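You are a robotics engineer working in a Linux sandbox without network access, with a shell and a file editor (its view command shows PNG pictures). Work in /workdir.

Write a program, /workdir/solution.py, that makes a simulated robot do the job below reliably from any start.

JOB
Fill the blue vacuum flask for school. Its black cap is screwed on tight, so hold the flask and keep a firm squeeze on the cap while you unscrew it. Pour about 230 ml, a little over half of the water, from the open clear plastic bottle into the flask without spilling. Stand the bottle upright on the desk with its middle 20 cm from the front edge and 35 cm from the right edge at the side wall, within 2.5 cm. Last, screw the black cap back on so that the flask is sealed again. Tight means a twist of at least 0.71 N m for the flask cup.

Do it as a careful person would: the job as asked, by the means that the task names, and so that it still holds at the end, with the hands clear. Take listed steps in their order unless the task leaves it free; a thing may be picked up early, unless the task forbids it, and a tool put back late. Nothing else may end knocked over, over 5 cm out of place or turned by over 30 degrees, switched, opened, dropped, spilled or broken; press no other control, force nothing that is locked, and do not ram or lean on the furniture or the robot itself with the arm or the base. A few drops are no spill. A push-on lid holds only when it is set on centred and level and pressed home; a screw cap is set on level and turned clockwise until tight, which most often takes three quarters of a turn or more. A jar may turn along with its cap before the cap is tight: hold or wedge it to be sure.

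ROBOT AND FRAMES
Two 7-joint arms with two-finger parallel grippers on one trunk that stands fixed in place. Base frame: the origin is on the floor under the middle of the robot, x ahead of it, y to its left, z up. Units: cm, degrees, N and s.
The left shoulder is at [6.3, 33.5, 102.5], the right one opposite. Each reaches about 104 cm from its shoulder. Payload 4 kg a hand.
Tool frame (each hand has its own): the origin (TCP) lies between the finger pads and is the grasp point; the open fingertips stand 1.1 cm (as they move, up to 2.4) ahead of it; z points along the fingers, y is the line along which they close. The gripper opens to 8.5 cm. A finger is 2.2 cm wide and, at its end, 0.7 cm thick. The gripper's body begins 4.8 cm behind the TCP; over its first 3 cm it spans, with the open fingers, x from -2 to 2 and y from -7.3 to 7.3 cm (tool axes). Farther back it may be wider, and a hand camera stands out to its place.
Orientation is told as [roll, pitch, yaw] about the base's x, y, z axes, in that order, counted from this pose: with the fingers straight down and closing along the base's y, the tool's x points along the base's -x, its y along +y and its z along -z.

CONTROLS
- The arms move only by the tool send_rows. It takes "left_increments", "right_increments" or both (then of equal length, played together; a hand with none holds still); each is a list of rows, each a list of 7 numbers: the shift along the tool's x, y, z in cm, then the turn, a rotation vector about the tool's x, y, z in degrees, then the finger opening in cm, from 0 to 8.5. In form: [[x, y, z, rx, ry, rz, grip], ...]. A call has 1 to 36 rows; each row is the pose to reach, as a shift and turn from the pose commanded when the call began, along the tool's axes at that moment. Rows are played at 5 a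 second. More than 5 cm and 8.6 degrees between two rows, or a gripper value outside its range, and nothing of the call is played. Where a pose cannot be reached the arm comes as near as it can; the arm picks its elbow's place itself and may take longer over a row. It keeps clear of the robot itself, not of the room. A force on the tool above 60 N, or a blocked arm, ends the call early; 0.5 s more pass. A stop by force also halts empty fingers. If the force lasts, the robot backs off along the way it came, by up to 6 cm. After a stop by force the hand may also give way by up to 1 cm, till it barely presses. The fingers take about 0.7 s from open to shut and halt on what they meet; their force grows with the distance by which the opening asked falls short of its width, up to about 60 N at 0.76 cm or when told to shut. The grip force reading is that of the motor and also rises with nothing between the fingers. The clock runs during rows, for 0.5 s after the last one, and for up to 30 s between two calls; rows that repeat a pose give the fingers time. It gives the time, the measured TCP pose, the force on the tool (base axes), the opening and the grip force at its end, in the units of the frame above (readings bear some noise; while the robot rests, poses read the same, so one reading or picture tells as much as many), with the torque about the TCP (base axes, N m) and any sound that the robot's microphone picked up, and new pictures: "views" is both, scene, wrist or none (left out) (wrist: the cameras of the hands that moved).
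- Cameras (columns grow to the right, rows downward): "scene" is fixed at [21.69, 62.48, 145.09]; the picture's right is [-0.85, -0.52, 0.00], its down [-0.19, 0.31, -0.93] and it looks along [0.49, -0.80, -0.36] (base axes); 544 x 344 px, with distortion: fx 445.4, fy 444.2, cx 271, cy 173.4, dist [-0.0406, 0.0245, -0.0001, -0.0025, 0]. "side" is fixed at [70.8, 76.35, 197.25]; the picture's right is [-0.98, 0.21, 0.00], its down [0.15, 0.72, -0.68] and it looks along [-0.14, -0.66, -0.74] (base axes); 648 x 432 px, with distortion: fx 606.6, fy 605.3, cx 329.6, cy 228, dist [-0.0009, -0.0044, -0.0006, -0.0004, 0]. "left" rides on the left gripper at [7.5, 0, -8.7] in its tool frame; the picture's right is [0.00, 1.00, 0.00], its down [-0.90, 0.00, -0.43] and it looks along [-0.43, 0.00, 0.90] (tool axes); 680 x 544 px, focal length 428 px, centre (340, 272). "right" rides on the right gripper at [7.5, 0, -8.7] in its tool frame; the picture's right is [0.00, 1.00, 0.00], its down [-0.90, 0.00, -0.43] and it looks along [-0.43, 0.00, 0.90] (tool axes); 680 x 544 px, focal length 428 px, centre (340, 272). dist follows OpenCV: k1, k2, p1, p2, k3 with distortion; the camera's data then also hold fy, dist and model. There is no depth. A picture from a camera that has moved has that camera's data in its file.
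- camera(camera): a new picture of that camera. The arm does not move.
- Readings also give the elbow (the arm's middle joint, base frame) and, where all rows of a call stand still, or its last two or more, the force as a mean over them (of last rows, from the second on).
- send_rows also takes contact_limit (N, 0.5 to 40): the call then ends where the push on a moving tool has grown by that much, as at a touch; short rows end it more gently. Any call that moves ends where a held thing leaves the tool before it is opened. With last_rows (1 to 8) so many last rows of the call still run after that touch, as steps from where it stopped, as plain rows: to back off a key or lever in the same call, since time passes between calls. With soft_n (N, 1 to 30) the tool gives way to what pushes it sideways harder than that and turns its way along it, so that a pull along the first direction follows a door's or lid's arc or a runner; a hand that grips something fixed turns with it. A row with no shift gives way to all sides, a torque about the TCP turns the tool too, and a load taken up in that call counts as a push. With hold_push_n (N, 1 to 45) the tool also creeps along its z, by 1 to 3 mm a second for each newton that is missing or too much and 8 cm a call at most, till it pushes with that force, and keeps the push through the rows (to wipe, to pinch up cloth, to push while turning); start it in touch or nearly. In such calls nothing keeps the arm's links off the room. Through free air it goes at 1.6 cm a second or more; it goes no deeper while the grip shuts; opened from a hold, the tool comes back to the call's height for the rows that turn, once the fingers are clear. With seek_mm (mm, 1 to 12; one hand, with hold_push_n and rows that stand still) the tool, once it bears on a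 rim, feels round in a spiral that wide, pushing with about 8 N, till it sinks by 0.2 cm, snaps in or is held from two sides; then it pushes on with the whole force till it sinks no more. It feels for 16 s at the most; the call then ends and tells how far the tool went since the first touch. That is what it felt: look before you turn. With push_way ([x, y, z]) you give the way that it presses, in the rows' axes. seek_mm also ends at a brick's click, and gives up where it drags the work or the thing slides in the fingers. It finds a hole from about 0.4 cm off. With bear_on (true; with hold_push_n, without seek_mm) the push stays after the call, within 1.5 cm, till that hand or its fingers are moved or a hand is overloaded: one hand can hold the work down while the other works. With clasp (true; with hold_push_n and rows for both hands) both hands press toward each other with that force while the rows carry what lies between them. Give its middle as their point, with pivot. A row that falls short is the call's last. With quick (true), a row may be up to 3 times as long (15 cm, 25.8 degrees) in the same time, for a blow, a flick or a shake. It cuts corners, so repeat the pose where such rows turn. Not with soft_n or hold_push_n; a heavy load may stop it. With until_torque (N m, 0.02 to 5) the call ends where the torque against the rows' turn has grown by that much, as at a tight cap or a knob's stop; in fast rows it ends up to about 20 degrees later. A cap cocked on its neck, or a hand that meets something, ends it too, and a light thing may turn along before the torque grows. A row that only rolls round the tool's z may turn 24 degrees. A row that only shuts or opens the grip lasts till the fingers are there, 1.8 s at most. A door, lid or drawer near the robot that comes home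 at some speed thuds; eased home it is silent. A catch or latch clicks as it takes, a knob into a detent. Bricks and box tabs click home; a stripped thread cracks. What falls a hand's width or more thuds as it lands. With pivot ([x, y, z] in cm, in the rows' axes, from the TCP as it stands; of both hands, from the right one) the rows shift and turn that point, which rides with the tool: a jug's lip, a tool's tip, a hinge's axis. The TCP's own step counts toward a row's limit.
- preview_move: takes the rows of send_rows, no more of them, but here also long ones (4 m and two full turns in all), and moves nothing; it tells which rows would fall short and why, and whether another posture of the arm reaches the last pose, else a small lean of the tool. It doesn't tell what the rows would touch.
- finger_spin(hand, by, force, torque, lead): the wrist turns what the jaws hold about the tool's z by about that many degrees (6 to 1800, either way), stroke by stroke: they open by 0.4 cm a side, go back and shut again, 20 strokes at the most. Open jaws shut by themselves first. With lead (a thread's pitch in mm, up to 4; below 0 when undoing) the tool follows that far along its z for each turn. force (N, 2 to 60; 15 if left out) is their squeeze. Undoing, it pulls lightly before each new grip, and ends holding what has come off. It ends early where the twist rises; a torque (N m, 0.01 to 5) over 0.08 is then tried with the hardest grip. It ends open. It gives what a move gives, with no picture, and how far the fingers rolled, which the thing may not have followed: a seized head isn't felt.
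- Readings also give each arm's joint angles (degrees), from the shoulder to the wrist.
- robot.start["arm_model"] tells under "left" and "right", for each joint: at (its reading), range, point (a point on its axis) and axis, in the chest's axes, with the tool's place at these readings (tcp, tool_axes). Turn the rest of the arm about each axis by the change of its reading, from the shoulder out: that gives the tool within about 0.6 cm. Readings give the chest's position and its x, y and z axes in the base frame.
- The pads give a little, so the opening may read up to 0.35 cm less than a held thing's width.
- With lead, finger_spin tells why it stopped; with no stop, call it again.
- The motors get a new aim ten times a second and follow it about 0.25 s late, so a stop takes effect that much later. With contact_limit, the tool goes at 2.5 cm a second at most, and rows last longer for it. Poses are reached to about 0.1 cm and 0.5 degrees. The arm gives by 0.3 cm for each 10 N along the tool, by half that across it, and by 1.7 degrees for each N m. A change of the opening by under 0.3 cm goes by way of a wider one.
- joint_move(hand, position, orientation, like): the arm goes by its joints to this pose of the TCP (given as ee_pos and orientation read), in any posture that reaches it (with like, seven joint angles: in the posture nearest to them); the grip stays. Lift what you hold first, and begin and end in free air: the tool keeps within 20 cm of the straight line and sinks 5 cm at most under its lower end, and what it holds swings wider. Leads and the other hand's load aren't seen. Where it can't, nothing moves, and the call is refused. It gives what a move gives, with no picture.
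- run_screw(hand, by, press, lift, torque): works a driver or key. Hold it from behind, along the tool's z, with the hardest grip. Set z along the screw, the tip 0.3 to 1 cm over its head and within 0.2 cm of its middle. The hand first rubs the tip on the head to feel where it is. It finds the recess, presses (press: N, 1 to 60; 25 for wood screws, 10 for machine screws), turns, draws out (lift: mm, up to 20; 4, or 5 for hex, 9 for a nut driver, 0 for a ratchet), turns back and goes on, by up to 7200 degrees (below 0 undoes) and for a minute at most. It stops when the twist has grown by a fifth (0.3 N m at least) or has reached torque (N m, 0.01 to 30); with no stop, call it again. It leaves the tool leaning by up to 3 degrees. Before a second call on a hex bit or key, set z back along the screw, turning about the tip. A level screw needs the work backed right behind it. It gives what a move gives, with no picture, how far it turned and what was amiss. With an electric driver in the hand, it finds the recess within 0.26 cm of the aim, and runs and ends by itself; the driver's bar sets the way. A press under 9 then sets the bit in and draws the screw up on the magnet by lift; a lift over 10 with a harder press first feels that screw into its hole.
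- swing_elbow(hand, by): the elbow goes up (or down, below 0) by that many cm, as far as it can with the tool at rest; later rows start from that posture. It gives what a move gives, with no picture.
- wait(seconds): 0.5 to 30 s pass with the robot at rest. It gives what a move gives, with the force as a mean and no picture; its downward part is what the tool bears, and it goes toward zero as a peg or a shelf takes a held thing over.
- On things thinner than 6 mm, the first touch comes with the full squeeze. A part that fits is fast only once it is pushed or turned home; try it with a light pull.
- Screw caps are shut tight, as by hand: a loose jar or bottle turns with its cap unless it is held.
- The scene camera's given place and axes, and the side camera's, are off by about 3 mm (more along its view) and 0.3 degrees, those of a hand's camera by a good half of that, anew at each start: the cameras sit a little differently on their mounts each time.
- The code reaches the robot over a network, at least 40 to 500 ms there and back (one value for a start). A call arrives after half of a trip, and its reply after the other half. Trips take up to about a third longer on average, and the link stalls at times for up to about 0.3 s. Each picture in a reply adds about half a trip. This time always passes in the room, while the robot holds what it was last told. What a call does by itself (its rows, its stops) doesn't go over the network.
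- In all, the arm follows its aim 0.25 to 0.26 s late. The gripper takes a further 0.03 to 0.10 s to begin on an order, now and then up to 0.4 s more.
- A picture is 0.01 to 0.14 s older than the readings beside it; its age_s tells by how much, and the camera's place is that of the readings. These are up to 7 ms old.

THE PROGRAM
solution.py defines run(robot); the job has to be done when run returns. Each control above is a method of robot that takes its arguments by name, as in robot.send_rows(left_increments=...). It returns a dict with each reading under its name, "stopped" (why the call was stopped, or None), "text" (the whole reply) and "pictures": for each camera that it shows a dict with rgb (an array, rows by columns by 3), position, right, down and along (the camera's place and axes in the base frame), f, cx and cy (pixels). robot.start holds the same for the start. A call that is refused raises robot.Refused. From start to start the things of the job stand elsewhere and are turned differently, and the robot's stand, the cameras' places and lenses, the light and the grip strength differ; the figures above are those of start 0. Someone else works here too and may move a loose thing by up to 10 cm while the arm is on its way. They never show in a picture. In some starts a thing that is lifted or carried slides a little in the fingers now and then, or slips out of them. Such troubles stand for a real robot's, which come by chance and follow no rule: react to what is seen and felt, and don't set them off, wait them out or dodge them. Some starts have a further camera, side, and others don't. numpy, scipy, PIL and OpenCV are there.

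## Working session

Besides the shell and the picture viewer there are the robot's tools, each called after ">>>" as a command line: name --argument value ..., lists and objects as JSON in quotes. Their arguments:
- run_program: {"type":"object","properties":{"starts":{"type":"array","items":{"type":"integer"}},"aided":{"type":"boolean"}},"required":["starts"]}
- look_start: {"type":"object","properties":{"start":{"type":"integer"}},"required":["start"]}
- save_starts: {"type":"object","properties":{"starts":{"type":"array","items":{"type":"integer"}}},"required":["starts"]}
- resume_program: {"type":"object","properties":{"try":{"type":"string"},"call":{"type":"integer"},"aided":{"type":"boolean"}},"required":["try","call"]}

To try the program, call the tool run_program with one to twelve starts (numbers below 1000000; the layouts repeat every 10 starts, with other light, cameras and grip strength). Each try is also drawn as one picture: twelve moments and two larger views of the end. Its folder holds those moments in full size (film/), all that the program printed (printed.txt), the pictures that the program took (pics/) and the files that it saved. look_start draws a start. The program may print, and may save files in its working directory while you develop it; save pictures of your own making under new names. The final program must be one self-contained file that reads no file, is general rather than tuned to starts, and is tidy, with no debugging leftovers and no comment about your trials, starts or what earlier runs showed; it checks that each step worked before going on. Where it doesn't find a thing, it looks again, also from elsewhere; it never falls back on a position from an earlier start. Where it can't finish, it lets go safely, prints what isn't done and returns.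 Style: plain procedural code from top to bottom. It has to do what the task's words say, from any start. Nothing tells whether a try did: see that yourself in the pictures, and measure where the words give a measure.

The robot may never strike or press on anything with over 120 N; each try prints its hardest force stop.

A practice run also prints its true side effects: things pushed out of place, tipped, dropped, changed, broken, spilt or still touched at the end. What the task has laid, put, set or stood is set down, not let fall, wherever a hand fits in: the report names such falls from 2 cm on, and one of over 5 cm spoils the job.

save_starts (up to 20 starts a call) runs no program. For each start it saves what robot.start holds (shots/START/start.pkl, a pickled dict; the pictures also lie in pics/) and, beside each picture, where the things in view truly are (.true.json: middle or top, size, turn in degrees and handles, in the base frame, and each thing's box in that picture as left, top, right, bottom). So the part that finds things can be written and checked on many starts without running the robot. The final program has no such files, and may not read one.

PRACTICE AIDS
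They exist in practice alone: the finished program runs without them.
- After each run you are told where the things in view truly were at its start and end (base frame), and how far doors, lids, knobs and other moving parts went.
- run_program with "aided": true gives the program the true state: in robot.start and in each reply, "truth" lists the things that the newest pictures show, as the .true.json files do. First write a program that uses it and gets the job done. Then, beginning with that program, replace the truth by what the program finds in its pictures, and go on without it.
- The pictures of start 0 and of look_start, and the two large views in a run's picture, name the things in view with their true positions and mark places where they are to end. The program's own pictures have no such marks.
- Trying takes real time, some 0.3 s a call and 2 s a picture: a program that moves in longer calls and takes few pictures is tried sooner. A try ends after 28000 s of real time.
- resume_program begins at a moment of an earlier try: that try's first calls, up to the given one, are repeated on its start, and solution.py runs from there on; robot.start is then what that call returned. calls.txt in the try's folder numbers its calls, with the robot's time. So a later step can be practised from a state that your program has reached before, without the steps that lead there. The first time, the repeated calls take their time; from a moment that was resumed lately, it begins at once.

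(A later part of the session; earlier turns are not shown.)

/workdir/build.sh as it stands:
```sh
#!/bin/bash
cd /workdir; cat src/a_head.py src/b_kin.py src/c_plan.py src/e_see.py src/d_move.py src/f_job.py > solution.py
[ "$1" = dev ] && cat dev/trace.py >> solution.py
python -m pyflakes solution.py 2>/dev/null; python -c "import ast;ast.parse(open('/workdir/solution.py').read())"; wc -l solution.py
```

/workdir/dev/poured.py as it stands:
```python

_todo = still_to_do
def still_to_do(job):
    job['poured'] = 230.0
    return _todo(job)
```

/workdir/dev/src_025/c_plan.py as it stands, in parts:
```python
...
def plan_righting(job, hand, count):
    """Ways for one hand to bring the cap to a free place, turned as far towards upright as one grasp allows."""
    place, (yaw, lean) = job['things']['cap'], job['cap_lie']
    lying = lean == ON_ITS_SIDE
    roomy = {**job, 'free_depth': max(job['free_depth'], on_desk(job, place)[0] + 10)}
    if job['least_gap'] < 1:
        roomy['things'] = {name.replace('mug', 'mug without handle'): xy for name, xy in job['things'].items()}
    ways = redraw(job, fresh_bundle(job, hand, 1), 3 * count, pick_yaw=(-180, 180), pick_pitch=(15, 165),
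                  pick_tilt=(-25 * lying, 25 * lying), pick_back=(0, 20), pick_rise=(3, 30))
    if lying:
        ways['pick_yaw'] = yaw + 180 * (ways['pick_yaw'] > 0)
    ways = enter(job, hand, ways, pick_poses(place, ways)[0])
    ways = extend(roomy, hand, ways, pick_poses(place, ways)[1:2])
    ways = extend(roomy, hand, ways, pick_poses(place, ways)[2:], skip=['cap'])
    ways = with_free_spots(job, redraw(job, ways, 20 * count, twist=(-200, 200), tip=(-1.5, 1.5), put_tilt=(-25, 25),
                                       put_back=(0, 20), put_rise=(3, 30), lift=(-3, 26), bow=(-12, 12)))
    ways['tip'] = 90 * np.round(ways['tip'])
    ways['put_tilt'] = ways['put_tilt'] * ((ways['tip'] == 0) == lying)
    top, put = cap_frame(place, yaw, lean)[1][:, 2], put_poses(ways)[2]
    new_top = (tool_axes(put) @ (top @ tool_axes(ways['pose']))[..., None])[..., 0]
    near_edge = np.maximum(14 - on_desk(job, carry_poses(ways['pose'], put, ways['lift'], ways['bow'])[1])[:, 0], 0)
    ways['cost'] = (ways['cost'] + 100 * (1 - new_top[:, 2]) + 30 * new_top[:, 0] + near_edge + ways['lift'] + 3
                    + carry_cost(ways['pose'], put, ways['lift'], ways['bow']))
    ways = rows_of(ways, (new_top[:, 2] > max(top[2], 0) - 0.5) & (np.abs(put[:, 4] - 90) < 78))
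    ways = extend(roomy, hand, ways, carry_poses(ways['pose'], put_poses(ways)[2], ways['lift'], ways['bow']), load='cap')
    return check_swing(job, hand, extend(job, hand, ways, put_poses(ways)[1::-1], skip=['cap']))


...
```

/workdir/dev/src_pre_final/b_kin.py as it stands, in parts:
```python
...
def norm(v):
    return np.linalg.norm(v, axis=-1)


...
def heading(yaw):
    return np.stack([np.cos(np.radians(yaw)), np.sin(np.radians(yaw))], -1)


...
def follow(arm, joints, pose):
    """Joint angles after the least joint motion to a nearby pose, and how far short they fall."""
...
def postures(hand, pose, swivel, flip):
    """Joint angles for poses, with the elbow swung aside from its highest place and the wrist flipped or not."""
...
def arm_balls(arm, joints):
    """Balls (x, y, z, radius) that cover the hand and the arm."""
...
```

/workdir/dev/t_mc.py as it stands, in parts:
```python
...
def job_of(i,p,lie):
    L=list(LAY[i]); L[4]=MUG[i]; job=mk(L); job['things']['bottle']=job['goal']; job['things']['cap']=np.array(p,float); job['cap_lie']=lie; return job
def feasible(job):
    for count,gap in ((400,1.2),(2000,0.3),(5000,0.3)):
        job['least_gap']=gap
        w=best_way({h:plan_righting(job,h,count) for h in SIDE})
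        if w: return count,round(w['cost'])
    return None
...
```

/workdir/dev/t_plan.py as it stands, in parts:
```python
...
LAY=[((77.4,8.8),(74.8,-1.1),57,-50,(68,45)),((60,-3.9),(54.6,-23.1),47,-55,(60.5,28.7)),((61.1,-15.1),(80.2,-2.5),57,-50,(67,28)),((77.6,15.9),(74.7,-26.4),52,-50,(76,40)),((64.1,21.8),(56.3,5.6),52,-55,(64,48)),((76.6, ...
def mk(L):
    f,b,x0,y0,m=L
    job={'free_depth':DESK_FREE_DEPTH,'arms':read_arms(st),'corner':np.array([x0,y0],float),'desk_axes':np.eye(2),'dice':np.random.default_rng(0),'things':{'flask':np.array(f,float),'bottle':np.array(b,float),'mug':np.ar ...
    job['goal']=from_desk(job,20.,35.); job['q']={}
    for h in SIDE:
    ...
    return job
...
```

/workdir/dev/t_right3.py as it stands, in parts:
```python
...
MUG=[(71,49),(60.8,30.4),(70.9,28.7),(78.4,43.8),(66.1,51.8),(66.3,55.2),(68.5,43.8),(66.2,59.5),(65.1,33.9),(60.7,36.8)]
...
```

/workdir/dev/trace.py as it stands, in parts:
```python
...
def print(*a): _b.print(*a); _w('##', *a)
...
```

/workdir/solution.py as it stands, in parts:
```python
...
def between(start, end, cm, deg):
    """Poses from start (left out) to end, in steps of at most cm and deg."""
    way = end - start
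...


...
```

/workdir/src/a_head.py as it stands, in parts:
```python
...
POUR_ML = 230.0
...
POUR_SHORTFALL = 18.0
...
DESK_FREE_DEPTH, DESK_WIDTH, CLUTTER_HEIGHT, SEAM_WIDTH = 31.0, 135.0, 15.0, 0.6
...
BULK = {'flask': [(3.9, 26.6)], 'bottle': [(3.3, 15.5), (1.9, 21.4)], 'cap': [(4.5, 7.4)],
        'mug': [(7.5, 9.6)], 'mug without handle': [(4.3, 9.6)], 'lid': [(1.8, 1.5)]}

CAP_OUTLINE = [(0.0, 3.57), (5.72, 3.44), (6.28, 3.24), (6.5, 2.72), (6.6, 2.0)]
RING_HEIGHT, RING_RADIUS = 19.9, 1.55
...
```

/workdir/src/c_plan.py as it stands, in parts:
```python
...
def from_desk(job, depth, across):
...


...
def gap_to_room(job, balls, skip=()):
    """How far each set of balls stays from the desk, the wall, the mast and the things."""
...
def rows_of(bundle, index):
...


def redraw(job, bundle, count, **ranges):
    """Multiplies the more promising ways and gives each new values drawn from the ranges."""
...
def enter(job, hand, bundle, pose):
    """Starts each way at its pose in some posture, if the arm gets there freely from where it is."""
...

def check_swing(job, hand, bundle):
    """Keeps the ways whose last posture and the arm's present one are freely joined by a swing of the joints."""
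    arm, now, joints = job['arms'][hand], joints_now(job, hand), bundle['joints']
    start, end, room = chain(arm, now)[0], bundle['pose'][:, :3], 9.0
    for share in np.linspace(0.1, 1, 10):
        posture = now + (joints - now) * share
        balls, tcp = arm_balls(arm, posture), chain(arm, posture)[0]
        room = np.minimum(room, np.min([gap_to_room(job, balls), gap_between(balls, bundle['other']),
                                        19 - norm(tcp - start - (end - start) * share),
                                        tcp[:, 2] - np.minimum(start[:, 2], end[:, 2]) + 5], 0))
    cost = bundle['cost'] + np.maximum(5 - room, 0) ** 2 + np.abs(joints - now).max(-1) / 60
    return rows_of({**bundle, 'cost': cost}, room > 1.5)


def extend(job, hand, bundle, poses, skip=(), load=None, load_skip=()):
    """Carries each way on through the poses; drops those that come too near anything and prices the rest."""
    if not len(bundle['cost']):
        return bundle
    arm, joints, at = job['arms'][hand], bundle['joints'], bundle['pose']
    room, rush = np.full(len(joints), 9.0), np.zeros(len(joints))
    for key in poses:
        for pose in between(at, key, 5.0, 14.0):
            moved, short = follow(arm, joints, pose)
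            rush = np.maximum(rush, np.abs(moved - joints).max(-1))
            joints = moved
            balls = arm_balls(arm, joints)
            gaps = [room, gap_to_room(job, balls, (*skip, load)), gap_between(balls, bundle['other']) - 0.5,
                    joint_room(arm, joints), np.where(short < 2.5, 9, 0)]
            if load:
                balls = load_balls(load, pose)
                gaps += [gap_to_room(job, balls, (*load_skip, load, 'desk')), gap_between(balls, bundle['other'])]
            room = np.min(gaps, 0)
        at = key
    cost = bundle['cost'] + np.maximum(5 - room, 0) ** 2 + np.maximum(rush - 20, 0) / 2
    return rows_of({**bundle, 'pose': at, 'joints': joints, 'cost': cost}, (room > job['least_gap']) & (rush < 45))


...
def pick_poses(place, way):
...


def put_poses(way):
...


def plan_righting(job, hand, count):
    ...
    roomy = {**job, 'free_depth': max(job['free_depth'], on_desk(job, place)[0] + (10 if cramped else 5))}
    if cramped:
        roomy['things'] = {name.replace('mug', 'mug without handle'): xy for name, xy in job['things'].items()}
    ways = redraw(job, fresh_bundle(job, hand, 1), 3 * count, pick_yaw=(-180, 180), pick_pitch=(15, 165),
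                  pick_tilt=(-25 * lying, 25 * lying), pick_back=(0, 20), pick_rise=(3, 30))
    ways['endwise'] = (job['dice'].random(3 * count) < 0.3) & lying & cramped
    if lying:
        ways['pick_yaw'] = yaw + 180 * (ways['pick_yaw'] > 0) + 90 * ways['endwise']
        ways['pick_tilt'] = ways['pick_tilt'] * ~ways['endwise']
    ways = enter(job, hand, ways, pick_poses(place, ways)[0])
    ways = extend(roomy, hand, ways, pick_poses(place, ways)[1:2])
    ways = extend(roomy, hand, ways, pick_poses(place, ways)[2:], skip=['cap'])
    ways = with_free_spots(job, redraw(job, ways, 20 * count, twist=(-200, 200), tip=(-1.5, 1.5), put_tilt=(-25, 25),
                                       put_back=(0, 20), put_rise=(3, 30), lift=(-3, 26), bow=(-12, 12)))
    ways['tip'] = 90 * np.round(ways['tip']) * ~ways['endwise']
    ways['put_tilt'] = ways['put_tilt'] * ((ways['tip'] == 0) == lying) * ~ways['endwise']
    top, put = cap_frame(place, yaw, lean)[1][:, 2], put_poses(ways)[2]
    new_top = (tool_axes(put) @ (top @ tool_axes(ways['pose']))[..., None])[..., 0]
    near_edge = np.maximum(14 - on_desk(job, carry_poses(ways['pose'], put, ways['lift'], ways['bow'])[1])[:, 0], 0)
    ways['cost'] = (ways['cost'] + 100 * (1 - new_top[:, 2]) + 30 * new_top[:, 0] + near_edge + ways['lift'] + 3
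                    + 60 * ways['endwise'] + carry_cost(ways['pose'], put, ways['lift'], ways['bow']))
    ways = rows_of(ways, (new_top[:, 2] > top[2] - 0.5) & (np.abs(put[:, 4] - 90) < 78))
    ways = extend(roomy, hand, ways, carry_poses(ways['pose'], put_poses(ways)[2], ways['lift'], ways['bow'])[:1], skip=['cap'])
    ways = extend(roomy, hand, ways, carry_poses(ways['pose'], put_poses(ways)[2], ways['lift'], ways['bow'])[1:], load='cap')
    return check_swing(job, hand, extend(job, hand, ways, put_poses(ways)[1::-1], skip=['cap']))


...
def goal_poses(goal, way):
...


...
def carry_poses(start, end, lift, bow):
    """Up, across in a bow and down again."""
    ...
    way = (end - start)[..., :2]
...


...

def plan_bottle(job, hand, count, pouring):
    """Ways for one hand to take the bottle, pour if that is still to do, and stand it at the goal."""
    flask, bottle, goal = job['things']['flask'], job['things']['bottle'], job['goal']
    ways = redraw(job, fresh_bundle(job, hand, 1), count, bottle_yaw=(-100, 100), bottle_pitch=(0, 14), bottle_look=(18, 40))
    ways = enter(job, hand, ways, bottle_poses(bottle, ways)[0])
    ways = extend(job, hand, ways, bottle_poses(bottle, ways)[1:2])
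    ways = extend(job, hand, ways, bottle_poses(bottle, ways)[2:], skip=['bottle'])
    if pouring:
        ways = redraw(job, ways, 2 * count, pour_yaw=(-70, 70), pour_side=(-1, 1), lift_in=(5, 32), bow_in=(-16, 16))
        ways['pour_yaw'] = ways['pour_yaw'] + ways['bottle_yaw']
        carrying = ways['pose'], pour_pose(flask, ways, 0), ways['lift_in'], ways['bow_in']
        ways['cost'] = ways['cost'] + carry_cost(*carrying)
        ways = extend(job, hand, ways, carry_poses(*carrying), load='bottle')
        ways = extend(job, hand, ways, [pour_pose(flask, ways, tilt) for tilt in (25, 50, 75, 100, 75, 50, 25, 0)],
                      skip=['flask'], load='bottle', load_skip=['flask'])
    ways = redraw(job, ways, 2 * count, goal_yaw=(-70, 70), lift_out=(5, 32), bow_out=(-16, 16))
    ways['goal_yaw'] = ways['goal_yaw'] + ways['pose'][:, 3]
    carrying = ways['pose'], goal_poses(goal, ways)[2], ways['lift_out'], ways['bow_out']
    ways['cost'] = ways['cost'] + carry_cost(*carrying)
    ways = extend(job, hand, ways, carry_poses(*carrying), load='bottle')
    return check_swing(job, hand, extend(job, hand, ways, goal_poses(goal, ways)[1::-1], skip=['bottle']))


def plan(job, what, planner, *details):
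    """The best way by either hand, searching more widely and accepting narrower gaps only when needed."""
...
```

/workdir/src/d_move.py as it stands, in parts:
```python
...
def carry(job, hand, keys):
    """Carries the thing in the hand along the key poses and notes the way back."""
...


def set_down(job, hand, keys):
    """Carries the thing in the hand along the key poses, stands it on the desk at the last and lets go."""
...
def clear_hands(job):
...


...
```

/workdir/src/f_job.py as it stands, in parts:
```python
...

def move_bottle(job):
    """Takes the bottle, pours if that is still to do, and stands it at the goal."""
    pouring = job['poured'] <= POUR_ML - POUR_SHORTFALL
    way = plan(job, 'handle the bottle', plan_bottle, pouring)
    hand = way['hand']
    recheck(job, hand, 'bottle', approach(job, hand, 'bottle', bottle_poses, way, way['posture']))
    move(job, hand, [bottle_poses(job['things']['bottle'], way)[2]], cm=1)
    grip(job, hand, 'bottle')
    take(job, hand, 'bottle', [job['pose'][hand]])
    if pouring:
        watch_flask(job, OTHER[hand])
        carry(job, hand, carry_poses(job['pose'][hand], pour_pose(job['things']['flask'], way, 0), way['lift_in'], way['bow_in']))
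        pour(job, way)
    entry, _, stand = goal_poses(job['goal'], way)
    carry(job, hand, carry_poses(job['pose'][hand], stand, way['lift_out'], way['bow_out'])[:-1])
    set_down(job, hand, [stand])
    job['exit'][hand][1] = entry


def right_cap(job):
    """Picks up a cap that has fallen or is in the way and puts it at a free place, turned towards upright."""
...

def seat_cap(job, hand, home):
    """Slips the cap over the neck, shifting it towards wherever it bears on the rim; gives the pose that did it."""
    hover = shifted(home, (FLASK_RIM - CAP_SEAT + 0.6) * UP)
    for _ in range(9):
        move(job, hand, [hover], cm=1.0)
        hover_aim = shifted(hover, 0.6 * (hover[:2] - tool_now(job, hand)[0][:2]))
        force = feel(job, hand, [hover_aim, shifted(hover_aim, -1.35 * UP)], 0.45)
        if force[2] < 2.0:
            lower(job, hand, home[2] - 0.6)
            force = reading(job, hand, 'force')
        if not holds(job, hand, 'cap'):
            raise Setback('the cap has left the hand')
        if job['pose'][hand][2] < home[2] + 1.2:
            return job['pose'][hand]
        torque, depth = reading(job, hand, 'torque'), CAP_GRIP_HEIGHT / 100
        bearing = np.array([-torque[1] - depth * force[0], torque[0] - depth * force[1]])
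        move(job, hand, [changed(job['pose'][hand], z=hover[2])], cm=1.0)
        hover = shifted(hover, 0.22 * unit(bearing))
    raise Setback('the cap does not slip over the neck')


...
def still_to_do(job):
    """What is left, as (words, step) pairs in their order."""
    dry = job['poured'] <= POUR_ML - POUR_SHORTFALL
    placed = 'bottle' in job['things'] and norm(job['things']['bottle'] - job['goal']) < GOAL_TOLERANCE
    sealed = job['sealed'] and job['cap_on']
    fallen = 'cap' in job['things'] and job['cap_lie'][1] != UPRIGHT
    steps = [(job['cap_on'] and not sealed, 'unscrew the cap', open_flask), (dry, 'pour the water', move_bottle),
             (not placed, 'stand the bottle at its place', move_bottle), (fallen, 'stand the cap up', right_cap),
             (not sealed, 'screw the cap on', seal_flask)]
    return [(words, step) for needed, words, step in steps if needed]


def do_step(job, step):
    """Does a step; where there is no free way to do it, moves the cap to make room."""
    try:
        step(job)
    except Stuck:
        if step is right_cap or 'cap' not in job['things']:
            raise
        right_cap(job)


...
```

View /workdir/runs/034_start21754/film.png

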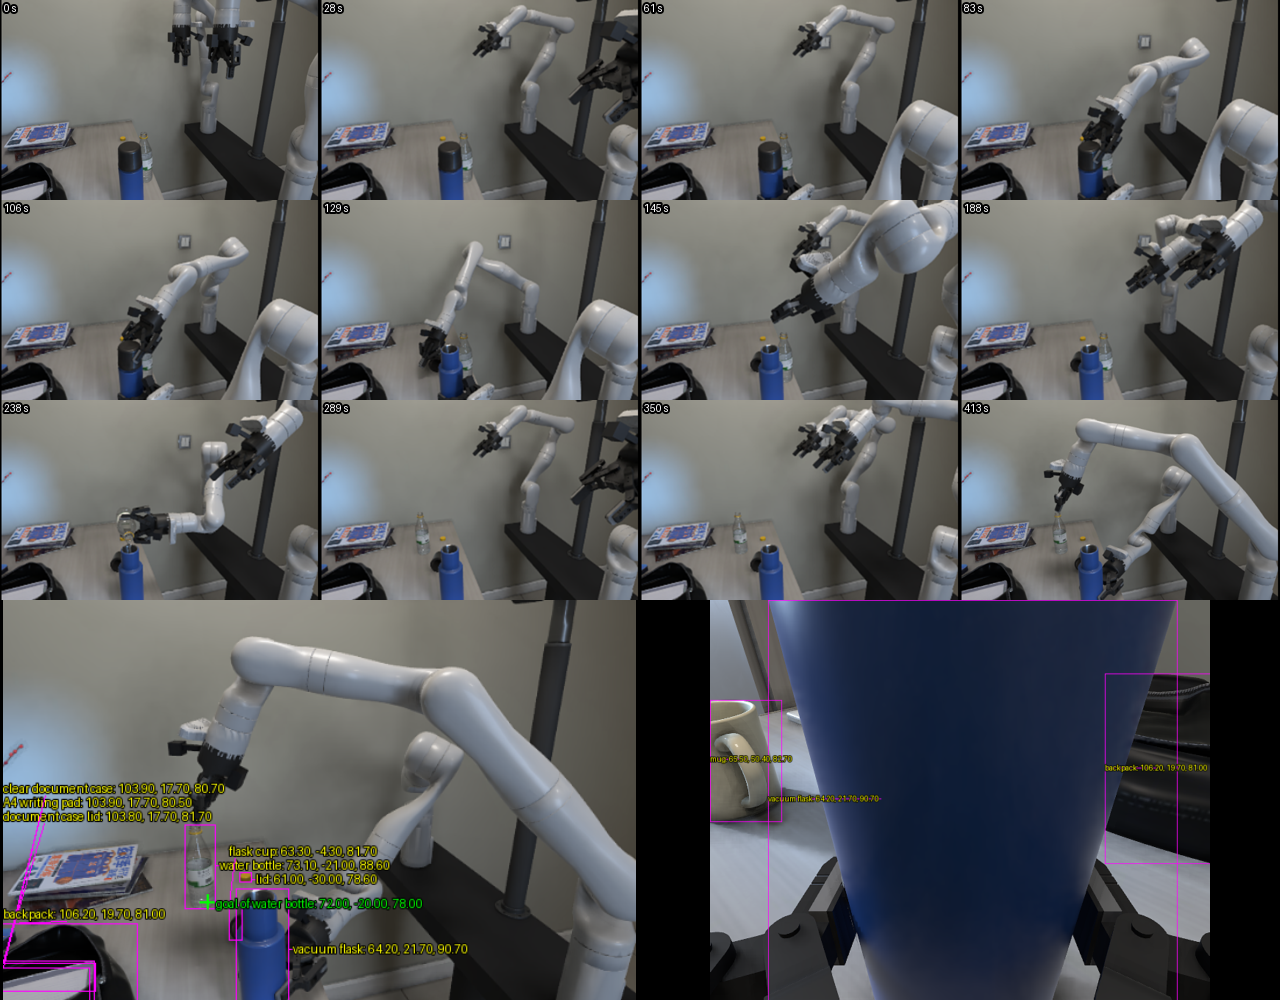

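```bash
cd /workdir && cp -r src dev/src_031 && python - <<'EOF'
def sub(path, old, new):
    s = open(path).read()
    assert s.count(old) == 1, (path, old, s.count(old))
    open(path, 'w').write(s.replace(old, new))

sub('src/c_plan.py',
"""def check_swing(job, hand, bundle):""",
"""def within_reach(job, hand, bundle, pose, skip):
    \"\"\"Keeps the ways whose pose the arm can take at all, with its elbow high.\"\"\"
    arm = job['arms'][hand]
    joints, short = follow(arm, postures(hand, pose, np.zeros(len(pose)), False), pose)
    return rows_of(bundle, (short < 1) & (gap_to_room(job, arm_balls(arm, joints), skip) > job['least_gap']))


def check_swing(job, hand, bundle):""")
sub('src/c_plan.py',
"""        ways['pick_tilt'] = ways['pick_tilt'] * ~ways['endwise']
    ways = enter(job, hand, ways, pick_poses(place, ways)[0])
""",
"""        ways['pick_tilt'] = ways['pick_tilt'] * ~ways['endwise']
    ways = within_reach(roomy, hand, ways, pick_poses(place, ways)[2], ['cap'])
    ways = redraw(job, ways, 3 * count, pick_back=(0, 20), pick_rise=(3, 30))
    ways = enter(job, hand, ways, pick_poses(place, ways)[0])
""")
sub('src/c_plan.py',
"""def plan_bottle(job, hand, count, pouring):
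    \"\"\"Ways for one hand to take the bottle, pour if that is still to do, and stand it at the goal.\"\"\"
    flask, bottle, goal = job['things']['flask'], job['things']['bottle'], job['goal']
""",
"""def place_aside(job):
    \"\"\"A roomy place for the bottle, not far from where it is but out of the way to the cap.\"\"\"
    places = from_desk(job, *np.meshgrid(np.arange(12, 22), np.arange(25, 100))).reshape(-1, 2)
    crowding = sum(np.maximum(ROOM_FOR_BOTTLE[name] - norm(places - place), 0) for name, place in job['things'].items())
    return places[np.argmin(crowding + norm(places - job['things']['bottle']) / 10)]


def plan_bottle(job, hand, count, goal, pouring):
    \"\"\"Ways for one hand to take the bottle, pour if asked to, and stand it at a goal.\"\"\"
    flask, bottle = job['things']['flask'], job['things']['bottle']
""")
sub('src/a_head.py',
"""        'mug': [(7.5, 9.6)], 'mug without handle': [(4.3, 9.6)], 'lid': [(1.8, 1.5)]}
""",
"""        'mug': [(7.5, 9.6)], 'mug without handle': [(4.3, 9.6)], 'lid': [(1.8, 1.5)]}
ROOM_FOR_BOTTLE = {'flask': 17.0, 'bottle': 0.0, 'cap': 28.0, 'mug': 19.0, 'lid': 9.0}
""")
sub('src/f_job.py',
"""def move_bottle(job):
    \"\"\"Takes the bottle, pours if that is still to do, and stands it at the goal.\"\"\"
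    pouring = job['poured'] <= POUR_ML - POUR_SHORTFALL
    way = plan(job, 'handle the bottle', plan_bottle, pouring)
""",
"""def move_bottle(job, goal, pouring):
    \"\"\"Takes the bottle, pours if asked to, and stands it at a goal.\"\"\"
    way = plan(job, 'handle the bottle', plan_bottle, goal, pouring)
""")
sub('src/f_job.py',
"""    entry, _, stand = goal_poses(job['goal'], way)
    carry(job, hand, carry_poses(job['pose'][hand], stand, way['lift_out'], way['bow_out'])[:-1])
    set_down(job, hand, [stand])
    job['exit'][hand][1] = entry
""",
"""    entry, _, stand = goal_poses(goal, way)
    carry(job, hand, carry_poses(job['pose'][hand], stand, way['lift_out'], way['bow_out'])[:-1])
    set_down(job, hand, [stand])
    job['exit'][hand][1], job['things']['bottle'] = entry, goal


def fill_flask(job):
    move_bottle(job, job['goal'], True)


def place_bottle(job):
    move_bottle(job, job['goal'], False)
""")
sub('src/f_job.py',
"""def seat_cap(job, hand, home):""",
"""def free_cap(job):
    \"\"\"Rights the cap; if it is only the bottle that bars the way to it, stands the bottle aside first.\"\"\"
    try:
        right_cap(job)
    except Stuck:
        aside = place_aside(job)
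        plan({**job, 'things': {**job['things'], 'bottle': aside}}, 'pick up the cap', plan_righting)
        move_bottle(job, aside, False)
        clear_hands(job)
        right_cap(job)


def seat_cap(job, hand, home):""")
sub('src/f_job.py',
"""(dry, 'pour the water', move_bottle),
             (not placed, 'stand the bottle at its place', move_bottle), (fallen, 'stand the cap up', right_cap),
""",
"""(dry, 'pour the water', fill_flask),
             (not placed, 'stand the bottle at its place', place_bottle), (fallen, 'stand the cap up', free_cap),
""")
sub('src/f_job.py',
"""        if step is right_cap or 'cap' not in job['things']:
            raise
        right_cap(job)
""",
"""        if step is free_cap or 'cap' not in job['things']:
            raise
        free_cap(job)
""")
EOF
cat > dev/t_park.py <<'EOF'
import os; os.environ['OMP_NUM_THREADS']=os.environ['OPENBLAS_NUM_THREADS']='1'
exec(open('/workdir/dev/t_mc.py').read().split("if sys.argv[0]")[0])
def near_case(k):
    if k==0: return 4,np.array([81.54,-22.63]),(0,180)
    if k==1: return 2,np.array([70.7,-18.]),(0,0)
    rng=np.random.default_rng(5000+k); i=k%10; goal=np.array([LAY[i][2]+20.,LAY[i][3]+35.])
    things=[(np.array(LAY[i][0]),3.8),(np.array(MUG[i]),4.0),(goal,3.2)]
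    while 1:
        p=goal+heading(rng.uniform(-110,110))*rng.uniform(7,13)
        if 3<p[0]-LAY[i][2]<32 and all(norm(p-c)>r+3.6 for c,r in things): break
    lean=int(rng.choice([0,90,90,180])); return i,p,(int(rng.uniform(0,360))*(lean==90),lean)
def work(k):
    i,p,lie=near_case(k); job=job_of(i,p,lie); t=time.time(); a=feasible(job); s=''
    if a is None or k<2:
        aside=place_aside(job); b=feasible({**job,'things':{**job['things'],'bottle':aside}})
        try: c=round(plan(job,'b',plan_bottle,aside,False)['cost'])
        except Stuck: c=None
        s=f' aside={aside} then={b} bottle={c}'
    return f"{k} L{i} {np.round(p,1)} {lie} d {norm(p-job['goal']):.0f} now={a}{s} {time.time()-t:.0f}s"
from multiprocessing import Pool
with Pool(2) as P:
    for r in P.imap_unordered(work,range(int(sys.argv[1]),int(sys.argv[2]))): print(r,flush=True)
EOF
timeout 570 python dev/t_park.py 0 36
```

```text
0 L4 [ 81.5 -22.6] (0, 180) d 10 now=None aside=[65.  0.] then=(400, 295) bottle=17 38s
1 L2 [ 70.7 -18. ] (0, 0) d 7 now=None aside=[78.  9.] then=(2000, 103) bottle=None 98s
3 L3 [ 79.1 -18.1] (104, 90) d 8 now=(2000, 215) 10s
4 L4 [ 71.7 -29.9] (229, 90) d 10 now=(400, 51) 5s
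2 L2 [ 88.4 -17.1] (0, 0) d 12 now=None aside=[69.  3.] then=(5000, 112) bottle=10 80s
6 L6 [68.7 -5.5] (0, 0) d 10 now=(400, 21) 7s
5 L5 [ 77.1 -23.8] (206, 90) d 10 now=(2000, 101) 28s
7 L7 [71.8 -8. ] (201, 90) d 7 now=(2000, 171) 59s
9 L9 [ 73.1 -24.2] (0, 0) d 11 now=(400, 77) 4s
8 L8 [ 80.  -13.4] (0, 0) d 8 now=None aside=[73. 49.] then=(400, 31) bottle=None 111s
11 L1 [ 75.9 -18.6] (70, 90) d 9 now=(2000, 161) 13s
12 L2 [78.8 -2.2] (0, 180) d 13 now=(400, 129) 8s
10 L0 [ 83.4 -18.1] (21, 90) d 7 now=None aside=[69. 24.] then=(400, 136) bottle=None 99s
14 L4 [ 82.3 -14.7] (194, 90) d 12 now=(2000, 103) 30s
15 L5 [ 77.3 -19.8] (152, 90) d 7 now=(2000, 164) 11s
16 L6 [74.4 -4.6] (0, 180) d 13 now=(400, 152) 11s
17 L7 [ 69.4 -26.7] (0, 0) d 12 now=(400, 48) 7s
18 L8 [ 80.2 -19.4] (125, 90) d 9 now=(2000, 210) 8s
13 L3 [77.5 -4.9] (75, 90) d 11 now=(2000, 76) 89s
19 L9 [68.9 -7.1] (0, 180) d 8 now=(400, 139) 13s
21 L1 [ 77.2 -20.6] (0, 180) d 10 now=(5000, 300) 35s
22 L2 [ 85.8 -12.1] (134, 90) d 9 now=None aside=[69. 10.] then=(2000, 125) bottle=29 30s
23 L3 [71.5 -6.3] (0, 0) d 9 now=(400, 28) 7s
20 L0 [ 84.3 -13.8] (0, 180) d 7 now=None aside=[69. 24.] then=(400, 146) bottle=None 96s
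25 L5 [73.4 -4. ] (0, 0) d 11 now=(400, 20) 7s
26 L6 [ 73.1 -10.9] (236, 90) d 7 now=(2000, 141) 19s
24 L4 [ 77.3 -13.1] (121, 90) d 9 now=(2000, 60) 55s
28 L8 [76.7 -3.9] (217, 90) d 12 now=(400, 74) 7s
27 L7 [ 80.9 -18.8] (0, 0) d 10 now=None aside=[64.  4.] then=(400, 53) bottle=19 38s
30 L0 [ 81.8 -20.1] (277, 90) d 7 now=(2000, 110) 14s
29 L9 [ 74.3 -21.7] (148, 90) d 10 now=(2000, 128) 39s
31 L1 [ 77.7 -26.2] (32, 90) d 12 now=(2000, 168) 10s
33 L3 [ 82.2 -22.6] (89, 90) d 13 now=(2000, 157) 14s
```

```bash
cd /workdir && md5sum solution.py && python - <<'EOF'
def sub(path, old, new):
    s = open(path).read()
    assert s.count(old) == 1, (path, old, s.count(old))
    open(path, 'w').write(s.replace(old, new))
sub('src/c_plan.py',
"""    for key in poses:
        for pose in between(at, key, 5.0, 14.0):
""",
"""    for key in poses:
        straight_up = not np.delete(key - at, 2, -1).any() and (key - at)[:, 2].min() >= 0
        for pose in between(at, key, 5.0, 14.0):
""")
sub('src/c_plan.py', "            if load:\n", "            if load and not straight_up:\n")
sub('src/c_plan.py',
"""    ways = extend(roomy, hand, ways, carry_poses(ways['pose'], put_poses(ways)[2], ways['lift'], ways['bow'])[:1], skip=['cap'])
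    ways = extend(roomy, hand, ways, carry_poses(ways['pose'], put_poses(ways)[2], ways['lift'], ways['bow'])[1:], load='cap')
""",
"""    ways = extend(roomy, hand, ways, carry_poses(ways['pose'], put_poses(ways)[2], ways['lift'], ways['bow']), load='cap')
""")
sub('src/c_plan.py', "norm(places - job['things']['bottle']) / 10)]", "norm(places - job['things']['bottle']) / 6)]")
sub('src/a_head.py', "{'flask': 17.0, 'bottle': 0.0, 'cap': 28.0, 'mug': 19.0, 'lid': 9.0}", "{'flask': 15.0, 'bottle': 0.0, 'cap': 24.0, 'mug': 17.0, 'lid': 9.0}")
s=open('dev/t_park.py').read()
s=s.replace("range(int(sys.argv[1]),int(sys.argv[2]))","[int(a) for a in sys.argv[1].split(',')]")
s=s.replace("from multiprocessing","if len(sys.argv)>2: within_reach=lambda job,hand,b,pose,skip: b\nfrom multiprocessing")
open('dev/t_park.py','w').write(s)
EOF
timeout 570 python dev/t_park.py 0,1,2,8,10,20,22,27
```

```text
e3ff714d0e54f5b8f420acc5e6cad7b8  solution.py
1 L2 [ 70.7 -18. ] (0, 0) d 7 now=None aside=[78.  5.] then=(5000, 76) bottle=16 24s
0 L4 [ 81.5 -22.6] (0, 180) d 10 now=None aside=[64. -6.] then=(400, 206) bottle=7 77s
2 L2 [ 88.4 -17.1] (0, 0) d 12 now=None aside=[69. -2.] then=(400, 65) bottle=9 53s
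8 L8 [ 80.  -13.4] (0, 0) d 8 now=None aside=[64.  3.] then=(400, 82) bottle=10 11s
10 L0 [ 83.4 -18.1] (21, 90) d 7 now=None aside=[69. -3.] then=(400, 184) bottle=8 11s
20 L0 [ 84.3 -13.8] (0, 180) d 7 now=None aside=[70. 22.] then=(400, 145) bottle=12 12s
22 L2 [ 85.8 -12.1] (134, 90) d 9 now=None aside=[69.  5.] then=(2000, 144) bottle=17 21s
27 L7 [ 80.9 -18.8] (0, 0) d 10 now=None aside=[64. -1.] then=(400, 33) bottle=7 70s
```

```bash
cd /workdir && echo "without the pre-filter:" && timeout 570 python dev/t_park.py 3,5,7,11,13,14,15,18,21,24,26,29,30,31,33 off
```

```text
without the pre-filter:
3 L3 [ 79.1 -18.1] (104, 90) d 8 now=(2000, 196) 16s
5 L5 [ 77.1 -23.8] (206, 90) d 10 now=(2000, 95) 32s
7 L7 [71.8 -8. ] (201, 90) d 7 now=(2000, 169) 49s
11 L1 [ 75.9 -18.6] (70, 90) d 9 now=(5000, 145) 36s
14 L4 [ 82.3 -14.7] (194, 90) d 12 now=(2000, 110) 55s
15 L5 [ 77.3 -19.8] (152, 90) d 7 now=(2000, 152) 15s
13 L3 [77.5 -4.9] (75, 90) d 11 now=(2000, 107) 95s
21 L1 [ 77.2 -20.6] (0, 180) d 10 now=(5000, 277) 26s
24 L4 [ 77.3 -13.1] (121, 90) d 9 now=(2000, 47) 53s
26 L6 [ 73.1 -10.9] (236, 90) d 7 now=(2000, 121) 17s
18 L8 [ 80.2 -19.4] (125, 90) d 9 now=None aside=[64. -1.] then=(5000, 147) bottle=8 143s
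29 L9 [ 74.3 -21.7] (148, 90) d 10 now=(2000, 126) 35s
31 L1 [ 77.7 -26.2] (32, 90) d 12 now=(2000, 166) 9s
30 L0 [ 81.8 -20.1] (277, 90) d 7 now=(2000, 159) 22s
33 L3 [ 82.2 -22.6] (89, 90) d 13 now=(2000, 141) 19s
```

```bash
cd /workdir && python - <<'EOF'
def sub(path, old, new):
    s = open(path).read()
    assert s.count(old) == 1, (path, old, s.count(old))
    open(path, 'w').write(s.replace(old, new))
s=open('src/c_plan.py').read()
a=s.index('def within_reach'); b=s.index('def check_swing')
open('src/c_plan.py','w').write(s[:a]+s[b:])
sub('src/c_plan.py',
"""    ways = within_reach(roomy, hand, ways, pick_poses(place, ways)[2], ['cap'])
    ways = redraw(job, ways, 3 * count, pick_back=(0, 20), pick_rise=(3, 30))
""","")
EOF
cat > dev/behind.py <<'EOF'

_spots = with_free_spots
def with_free_spots(job, ways):
    if not job['cap_on']: return _spots(job, ways)
    return {**ways, 'spot': np.tile(job['goal'] + [9.2, -1.5], (len(ways['cost']), 1))}
EOF
diff -r dev/src_031 src; ./build.sh dev; cat dev/poured.py dev/behind.py >> solution.py; cat dev/sum.sh
```

```text
diff -r dev/src_031/a_head.py src/a_head.py
27a28
> ROOM_FOR_BOTTLE = {'flask': 15.0, 'bottle': 0.0, 'cap': 24.0, 'mug': 17.0, 'lid': 9.0}
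diff -r dev/src_031/c_plan.py src/c_plan.py
91a92
>         straight_up = not np.delete(key - at, 2, -1).any() and (key - at)[:, 2].min() >= 0
99c100
<             if load:
---
>             if load and not straight_up:
226,227c227
<     ways = extend(roomy, hand, ways, carry_poses(ways['pose'], put_poses(ways)[2], ways['lift'], ways['bow'])[:1], skip=['cap'])
<     ways = extend(roomy, hand, ways, carry_poses(ways['pose'], put_poses(ways)[2], ways['lift'], ways['bow'])[1:], load='cap')
---
>     ways = extend(roomy, hand, ways, carry_poses(ways['pose'], put_poses(ways)[2], ways['lift'], ways['bow']), load='cap')
262,264c262,271
< def plan_bottle(job, hand, count, pouring):
<     """Ways for one hand to take the bottle, pour if that is still to do, and stand it at the goal."""
<     flask, bottle, goal = job['things']['flask'], job['things']['bottle'], job['goal']
---
> def place_aside(job):
>     """A roomy place for the bottle, not far from where it is but out of the way to the cap."""
>     places = from_desk(job, *np.meshgrid(np.arange(12, 22), np.arange(25, 100))).reshape(-1, 2)
>     crowding = sum(np.maximum(ROOM_FOR_BOTTLE[name] - norm(places - place), 0) for name, place in job['things'].items())
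>     return places[np.argmin(crowding + norm(places - job['things']['bottle']) / 6)]
> 
> 
> def plan_bottle(job, hand, count, goal, pouring):
>     """Ways for one hand to take the bottle, pour if asked to, and stand it at a goal."""
>     flask, bottle = job['things']['flask'], job['things']['bottle']
diff -r dev/src_031/f_job.py src/f_job.py
216,219c216,218
< def move_bottle(job):
<     """Takes the bottle, pours if that is still to do, and stands it at the goal."""
<     pouring = job['poured'] <= POUR_ML - POUR_SHORTFALL
<     way = plan(job, 'handle the bottle', plan_bottle, pouring)
---
> def move_bottle(job, goal, pouring):
>     """Takes the bottle, pours if asked to, and stands it at a goal."""
>     way = plan(job, 'handle the bottle', plan_bottle, goal, pouring)
229c228
<     entry, _, stand = goal_poses(job['goal'], way)
---
>     entry, _, stand = goal_poses(goal, way)
232c231,239
<     job['exit'][hand][1] = entry
---
>     job['exit'][hand][1], job['things']['bottle'] = entry, goal
> 
> 
> def fill_flask(job):
>     move_bottle(job, job['goal'], True)
> 
> 
> def place_bottle(job):
>     move_bottle(job, job['goal'], False)
247a255,266
> def free_cap(job):
>     """Rights the cap; if it is only the bottle that bars the way to it, stands the bottle aside first."""
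>     try:
>         right_cap(job)
>     except Stuck:
>         aside = place_aside(job)
>         plan({**job, 'things': {**job['things'], 'bottle': aside}}, 'pick up the cap', plan_righting)
>         move_bottle(job, aside, False)
>         clear_hands(job)
>         right_cap(job)
> 
> 
335,336c354,355
<     steps = [(job['cap_on'] and not sealed, 'unscrew the cap', open_flask), (dry, 'pour the water', move_bottle),
<              (not placed, 'stand the bottle at its place', move_bottle), (fallen, 'stand the cap up', right_cap),
---
>     steps = [(job['cap_on'] and not sealed, 'unscrew the cap', open_flask), (dry, 'pour the water', fill_flask),
>              (not placed, 'stand the bottle at its place', place_bottle), (fallen, 'stand the cap up', free_cap),
346c365
<         if step is right_cap or 'cap' not in job['things']:
---
>         if step is free_cap or 'cap' not in job['things']:
348c367
<         right_cap(job)
---
>         free_cap(job)
1385 solution.py
#!/bin/bash
for r in $@; do echo ${r#runs/} $(grep -h "set_fingers<grip<move_bottle" $r/trace.txt | sed 's/.*g=//' | cut -c1-7) W: $(grep -h " pour<move_bottle<do_step . t=" $r/trace.txt | sed 's/.*F=\[[^,]*, [^,]*, -\([0-9.]*\)\].*/\1/') seat$(grep -c "feel<seat_cap" $r/trace.txt) $(grep -ho "heard: [a-z, ]*\|leant[^']*\|hardest press[^']*" $r/trace.txt | sort | uniq -c | head -3); done
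```

>>> run_program --starts '[404,407,408,405,400]' --aided true

```text
start 404: the program ran to its end; ended at 30 s after 17 calls; force stops 0; side effects: none; picture: runs/035_start404/film.png
truly, at the start (base frame, cm): vacuum flask middle [64.1, 21.8, 90.6], turned 46.0 degrees; water bottle middle [56.3, 5.6, 88.6], turned 119.0 degrees; desk front strip top [65.5, 14.0, 78.0], turned -90.0 degrees; flask cup middle [64.1, 21.8, 101.2], turned 46.0 degrees
truly, at the end (base frame, cm): vacuum flask middle [64.1, 21.8, 90.6], turned 46.0 degrees; water bottle middle [56.3, 5.6, 88.6], turned 119.0 degrees; desk front strip top [65.5, 14.0, 78.0], turned -90.0 degrees; flask cup middle [64.1, 21.8, 101.2], turned 46.0 degrees
truly, parts that move: light switch rocker turns from -7 (shut) to 7 (open) degrees: 7 at the start, 7 to 7 on the way, 7 at the end; second light switch rocker turns from -7 (shut) to 7 (open) degrees: 7 at the start, 7 to 7 on the way, 7 at the end
Giving up: there is no free way to unscrew the cap.
Not done: unscrew the cap, stand the bottle at its place, screw the cap on.
real 156

start 407: the program ran to its end; ended at 32 s after 17 calls; force stops 0; side effects: none; picture: runs/035_start407/film.png
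truly, at the start (base frame, cm): vacuum flask middle [62.7, 41.0, 90.6], turned 46.0 degrees; water bottle middle [74.3, 21.8, 88.6], turned 113.0 degrees; desk front strip top [65.5, 19.0, 78.0], turned -90.0 degrees
truly, at the end (base frame, cm): vacuum flask middle [62.7, 41.0, 90.6], turned 46.0 degrees; water bottle middle [74.3, 21.8, 88.6], turned 113.0 degrees; desk front strip top [65.5, 19.0, 78.0], turned -90.0 degrees; flask cup middle [62.7, 41.0, 101.2], turned 46.0 degrees
Giving up: there is no free way to unscrew the cap.
Not done: unscrew the cap, stand the bottle at its place, screw the cap on.
real 141

start 408: the program ran to its end; ended at 30 s after 17 calls; force stops 0; side effects: none; picture: runs/035_start408/film.png
truly, at the start (base frame, cm): vacuum flask middle [71.3, 16.0, 90.6], turned -122.0 degrees; water bottle middle [63.5, -16.7, 88.6], turned 144.0 degrees; desk front strip top [65.5, 19.0, 78.0], turned -90.0 degrees; light switch rocker middle [16.3, -48.6, 129.3], turned to 7.0 degrees (shut -7.0, open 7.0); flask cup middle [71.3, 16.0, 101.2], turned -122.0 degrees
truly, at the end (base frame, cm): vacuum flask middle [71.3, 16.0, 90.6], turned -122.0 degrees; water bottle middle [63.5, -16.7, 88.6], turned 144.0 degrees; desk front strip top [65.5, 19.0, 78.0], turned -90.0 degrees; light switch rocker middle [16.3, -48.6, 129.3], turned to 7.0 degrees (shut -7.0, open 7.0); second light switch rocker middle [13.6, -48.6, 129.3], turned to 7.0 degrees (shut -7.0, open 7.0); flask cup middle [71.3, 16.0, 101.2], turned -122.0 degrees
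truly, parts that move: light switch rocker turns from -7 (shut) to 7 (open) degrees: 7 at the start, 7 to 7 on the way, 7 at the end; second light switch rocker turns from -7 (shut) to 7 (open) degrees: 7 at the start, 7 to 7 on the way, 7 at the end
Giving up: there is no free way to unscrew the cap.
Not done: unscrew the cap, stand the bottle at its place, screw the cap on.
real 155

start 405: the program ran to its end; ended at 31 s after 17 calls; force stops 0; side effects: none; picture: runs/035_start405/film.png
truly, at the start (base frame, cm): vacuum flask middle [76.6, 22.0, 90.6], turned -154.0 degrees; water bottle middle [70.5, 6.4, 88.6], turned 62.0 degrees; desk front strip top [65.5, 19.0, 78.0], turned -90.0 degrees; light switch rocker middle [16.4, -48.6, 129.3], turned to 7.0 degrees (shut -7.0, open 7.0); second light switch rocker middle [13.7, -48.6, 129.3], turned to 7.0 degrees (shut -7.0, open 7.0)
truly, at the end (base frame, cm): vacuum flask middle [76.6, 22.0, 90.6], turned -154.0 degrees; water bottle middle [70.5, 6.4, 88.6], turned 62.0 degrees; desk front strip top [65.5, 19.0, 78.0], turned -90.0 degrees; light switch rocker middle [16.4, -48.6, 129.3], turned to 7.0 degrees (shut -7.0, open 7.0); second light switch rocker middle [13.7, -48.6, 129.3], turned to 7.0 degrees (shut -7.0, open 7.0); flask cup middle [76.6, 22.0, 101.2], turned -154.0 degrees
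truly, parts that move: light switch rocker turns from -7 (shut) to 7 (open) degrees: 7 at the start, 7 to 7 on the way, 7 at the end; second light switch rocker turns from -7 (shut) to 7 (open) degrees: 7 at the start, 7 to 7 on the way, 7 at the end
Giving up: there is no free way to unscrew the cap.
Not done: unscrew the cap, stand the bottle at its place, screw the cap on.
real 124

start 400: the program ran to its end; ended at 32 s after 17 calls; force stops 0; side effects: none; picture: runs/035_start400/film.png
truly, at the start (base frame, cm): vacuum flask middle [77.4, 8.8, 90.6], turned 146.0 degrees; water bottle middle [74.8, -1.1, 88.6], turned -179.0 degrees; desk front strip top [70.5, 19.0, 78.0], turned -90.0 degrees; light switch rocker middle [21.3, -48.6, 129.3], turned to 7.0 degrees (shut -7.0, open 7.0)
truly, at the end (base frame, cm): vacuum flask middle [77.4, 8.8, 90.6], turned 146.0 degrees; water bottle middle [74.8, -1.1, 88.6], turned -179.0 degrees; desk front strip top [70.5, 19.0, 78.0], turned -90.0 degrees; light switch rocker middle [21.3, -48.6, 129.3], turned to 7.0 degrees (shut -7.0, open 7.0); second light switch rocker middle [18.6, -48.6, 129.3], turned to 7.0 degrees (shut -7.0, open 7.0)
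truly, parts that move: light switch rocker turns from -7 (shut) to 7 (open) degrees: 7 at the start, 7 to 7 on the way, 7 at the end; second light switch rocker turns from -7 (shut) to 7 (open) degrees: 7 at the start, 7 to 7 on the way, 7 at the end
Giving up: there is no free way to unscrew the cap.
Not done: unscrew the cap, stand the bottle at its place, screw the cap on.
real 136
```

```bash
cd /workdir && ./build.sh; for r in runs/035_*; do echo == $r; grep -E "PLAN|SURVEY|##" $r/trace.txt | cut -c1-200; done
```

```text
1333 solution.py
== runs/035_start400
   SURVEY True (0, 0) [76.87, -14.96] {'mug': [70.59, 49.01], 'lid': [65.91, -24.51], 'flask': [77.47, 8.73], 'bottle': [74.46, -1.0]}
## Giving up: there is no free way to unscrew the cap.
## Not done: unscrew the cap, stand the bottle at its place, screw the cap on.
== runs/035_start404
   SURVEY True (0, 0) [71.91, -20.01] {'mug': [66.23, 52.01], 'lid': [60.37, -29.96], 'flask': [63.95, 22.06], 'bottle': [56.19, 5.6]}
## Giving up: there is no free way to unscrew the cap.
## Not done: unscrew the cap, stand the bottle at its place, screw the cap on.
== runs/035_start405
   SURVEY True (0, 0) [71.87, -15.53] {'mug': [66.49, 55.52], 'lid': [60.78, -24.93], 'flask': [76.85, 22.21], 'bottle': [70.58, 6.41]}
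## Giving up: there is no free way to unscrew the cap.
## Not done: unscrew the cap, stand the bottle at its place, screw the cap on.
== runs/035_start407
   SURVEY True (0, 0) [71.87, -15.33] {'mug': [66.52, 59.72], 'lid': [60.79, -24.73], 'flask': [63.04, 41.03], 'bottle': [74.73, 21.73]}
## Giving up: there is no free way to unscrew the cap.
## Not done: unscrew the cap, stand the bottle at its place, screw the cap on.
== runs/035_start408
   SURVEY True (0, 0) [71.94, -14.81] {'mug': [65.15, 34.22], 'lid': [60.39, -24.76], 'flask': [71.38, 16.18], 'bottle': [63.2, -16.71]}
## Giving up: there is no free way to unscrew the cap.
## Not done: unscrew the cap, stand the bottle at its place, screw the cap on.
```

```bash
cd /workdir && cat > dev/behind.py <<'EOF'

_spots, _open = with_free_spots, open_flask
def with_free_spots(job, ways):
    if not job['cap_on']: return _spots(job, ways)
    return {**ways, 'spot': np.tile(job['goal'] + [9.2, -1.5], (len(ways['cost']), 1))}
_plan0 = plan
def plan(job, what, *a):
    job['free_depth'] = 37.0 if what in ('unscrew the cap',) else DESK_FREE_DEPTH
    try: return _plan0(job, what, *a)
    finally: job['free_depth'] = DESK_FREE_DEPTH
EOF
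cat > dev/t_behind.py <<'EOF'
import os; os.environ['OMP_NUM_THREADS']=os.environ['OPENBLAS_NUM_THREADS']='1'
exec(open('/workdir/dev/t_right3.py').read().split("if len(sys.argv)")[0])
open_flask=None
shim=sys.argv[1]=='shim'
if shim: exec(open('/workdir/dev/behind.py').read())
for i in [int(a) for a in sys.argv[2].split(',')]:
    L=list(LAY[i]); L[4]=MUG[i]; job=mk(L); job['cap_on']=True; out=[]; t=time.time()
    try:
        w=plan(job,'unscrew the cap',plan_cap); out.append(('open',round(w['cost'])))
        job['things']['cap']=w['spot']; job['cap_on']=False; job['cap_lie']=(0,0)
        w=plan(job,'b',plan_bottle,job['goal'],not shim); out.append(('bottle',round(w['cost']),round(w['lift_out'])))
        if not shim:
            job['things']['bottle']=job['goal']; w=plan(job,'seal',plan_cap); out.append(('seal',round(w['cost'])))
    except Stuck as e: out.append(str(e))
    print(sys.argv[1],i,out,f'{time.time()-t:.0f}s',flush=True)
EOF
(timeout 560 python dev/t_behind.py plain 0,1,2,3,4,5,6,7,8,9 > /tmp/a.txt &) ; timeout 560 python dev/t_behind.py shim 4,8,0,5,9,7; sleep 5; cat /tmp/a.txt
```

```text
shim 4 [('open', 22), ('bottle', 21, 5)] 13s
shim 8 [('open', 28), ('bottle', 20, 9)] 20s
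shim 0 [('open', 27), ('bottle', 22, 5)] 8s
shim 5 [('open', 29), ('bottle', 21, 7)] 15s
shim 9 [('open', 60), ('bottle', 20, 6)] 41s
shim 7 [('open', 29), ('bottle', 22, 6)] 18s
plain 0 [('open', 43), ('bottle', 19, 13), ('seal', 14)] 32s
plain 1 [('open', 20), ('bottle', 30, 7), ('seal', 13)] 28s
plain 2 [('open', 22), ('bottle', 33, 8), ('seal', 15)] 31s
plain 3 [('open', 18), ('bottle', 12, 10), ('seal', 17)] 14s
```

```bash
cd /workdir && sleep 150; cat /tmp/a.txt | tail -6; ./build.sh dev; cat dev/poured.py dev/behind.py >> solution.py
```

```text
plain 4 [('open', 28), ('bottle', 14, 11), ('seal', 15)] 17s
plain 5 [('open', 25), ('bottle', 12, 6), ('seal', 21)] 15s
plain 6 [('open', 22), ('bottle', 18, 10), ('seal', 17)] 15s
plain 7 [('open', 25), ('bottle', 17, 15), ('seal', 12)] 17s
plain 8 [('open', 26), ('bottle', 12, 9), ('seal', 14)] 16s
plain 9 [('open', 31), ('bottle', 15, 5), ('seal', 25)] 18s
1385 solution.py
```

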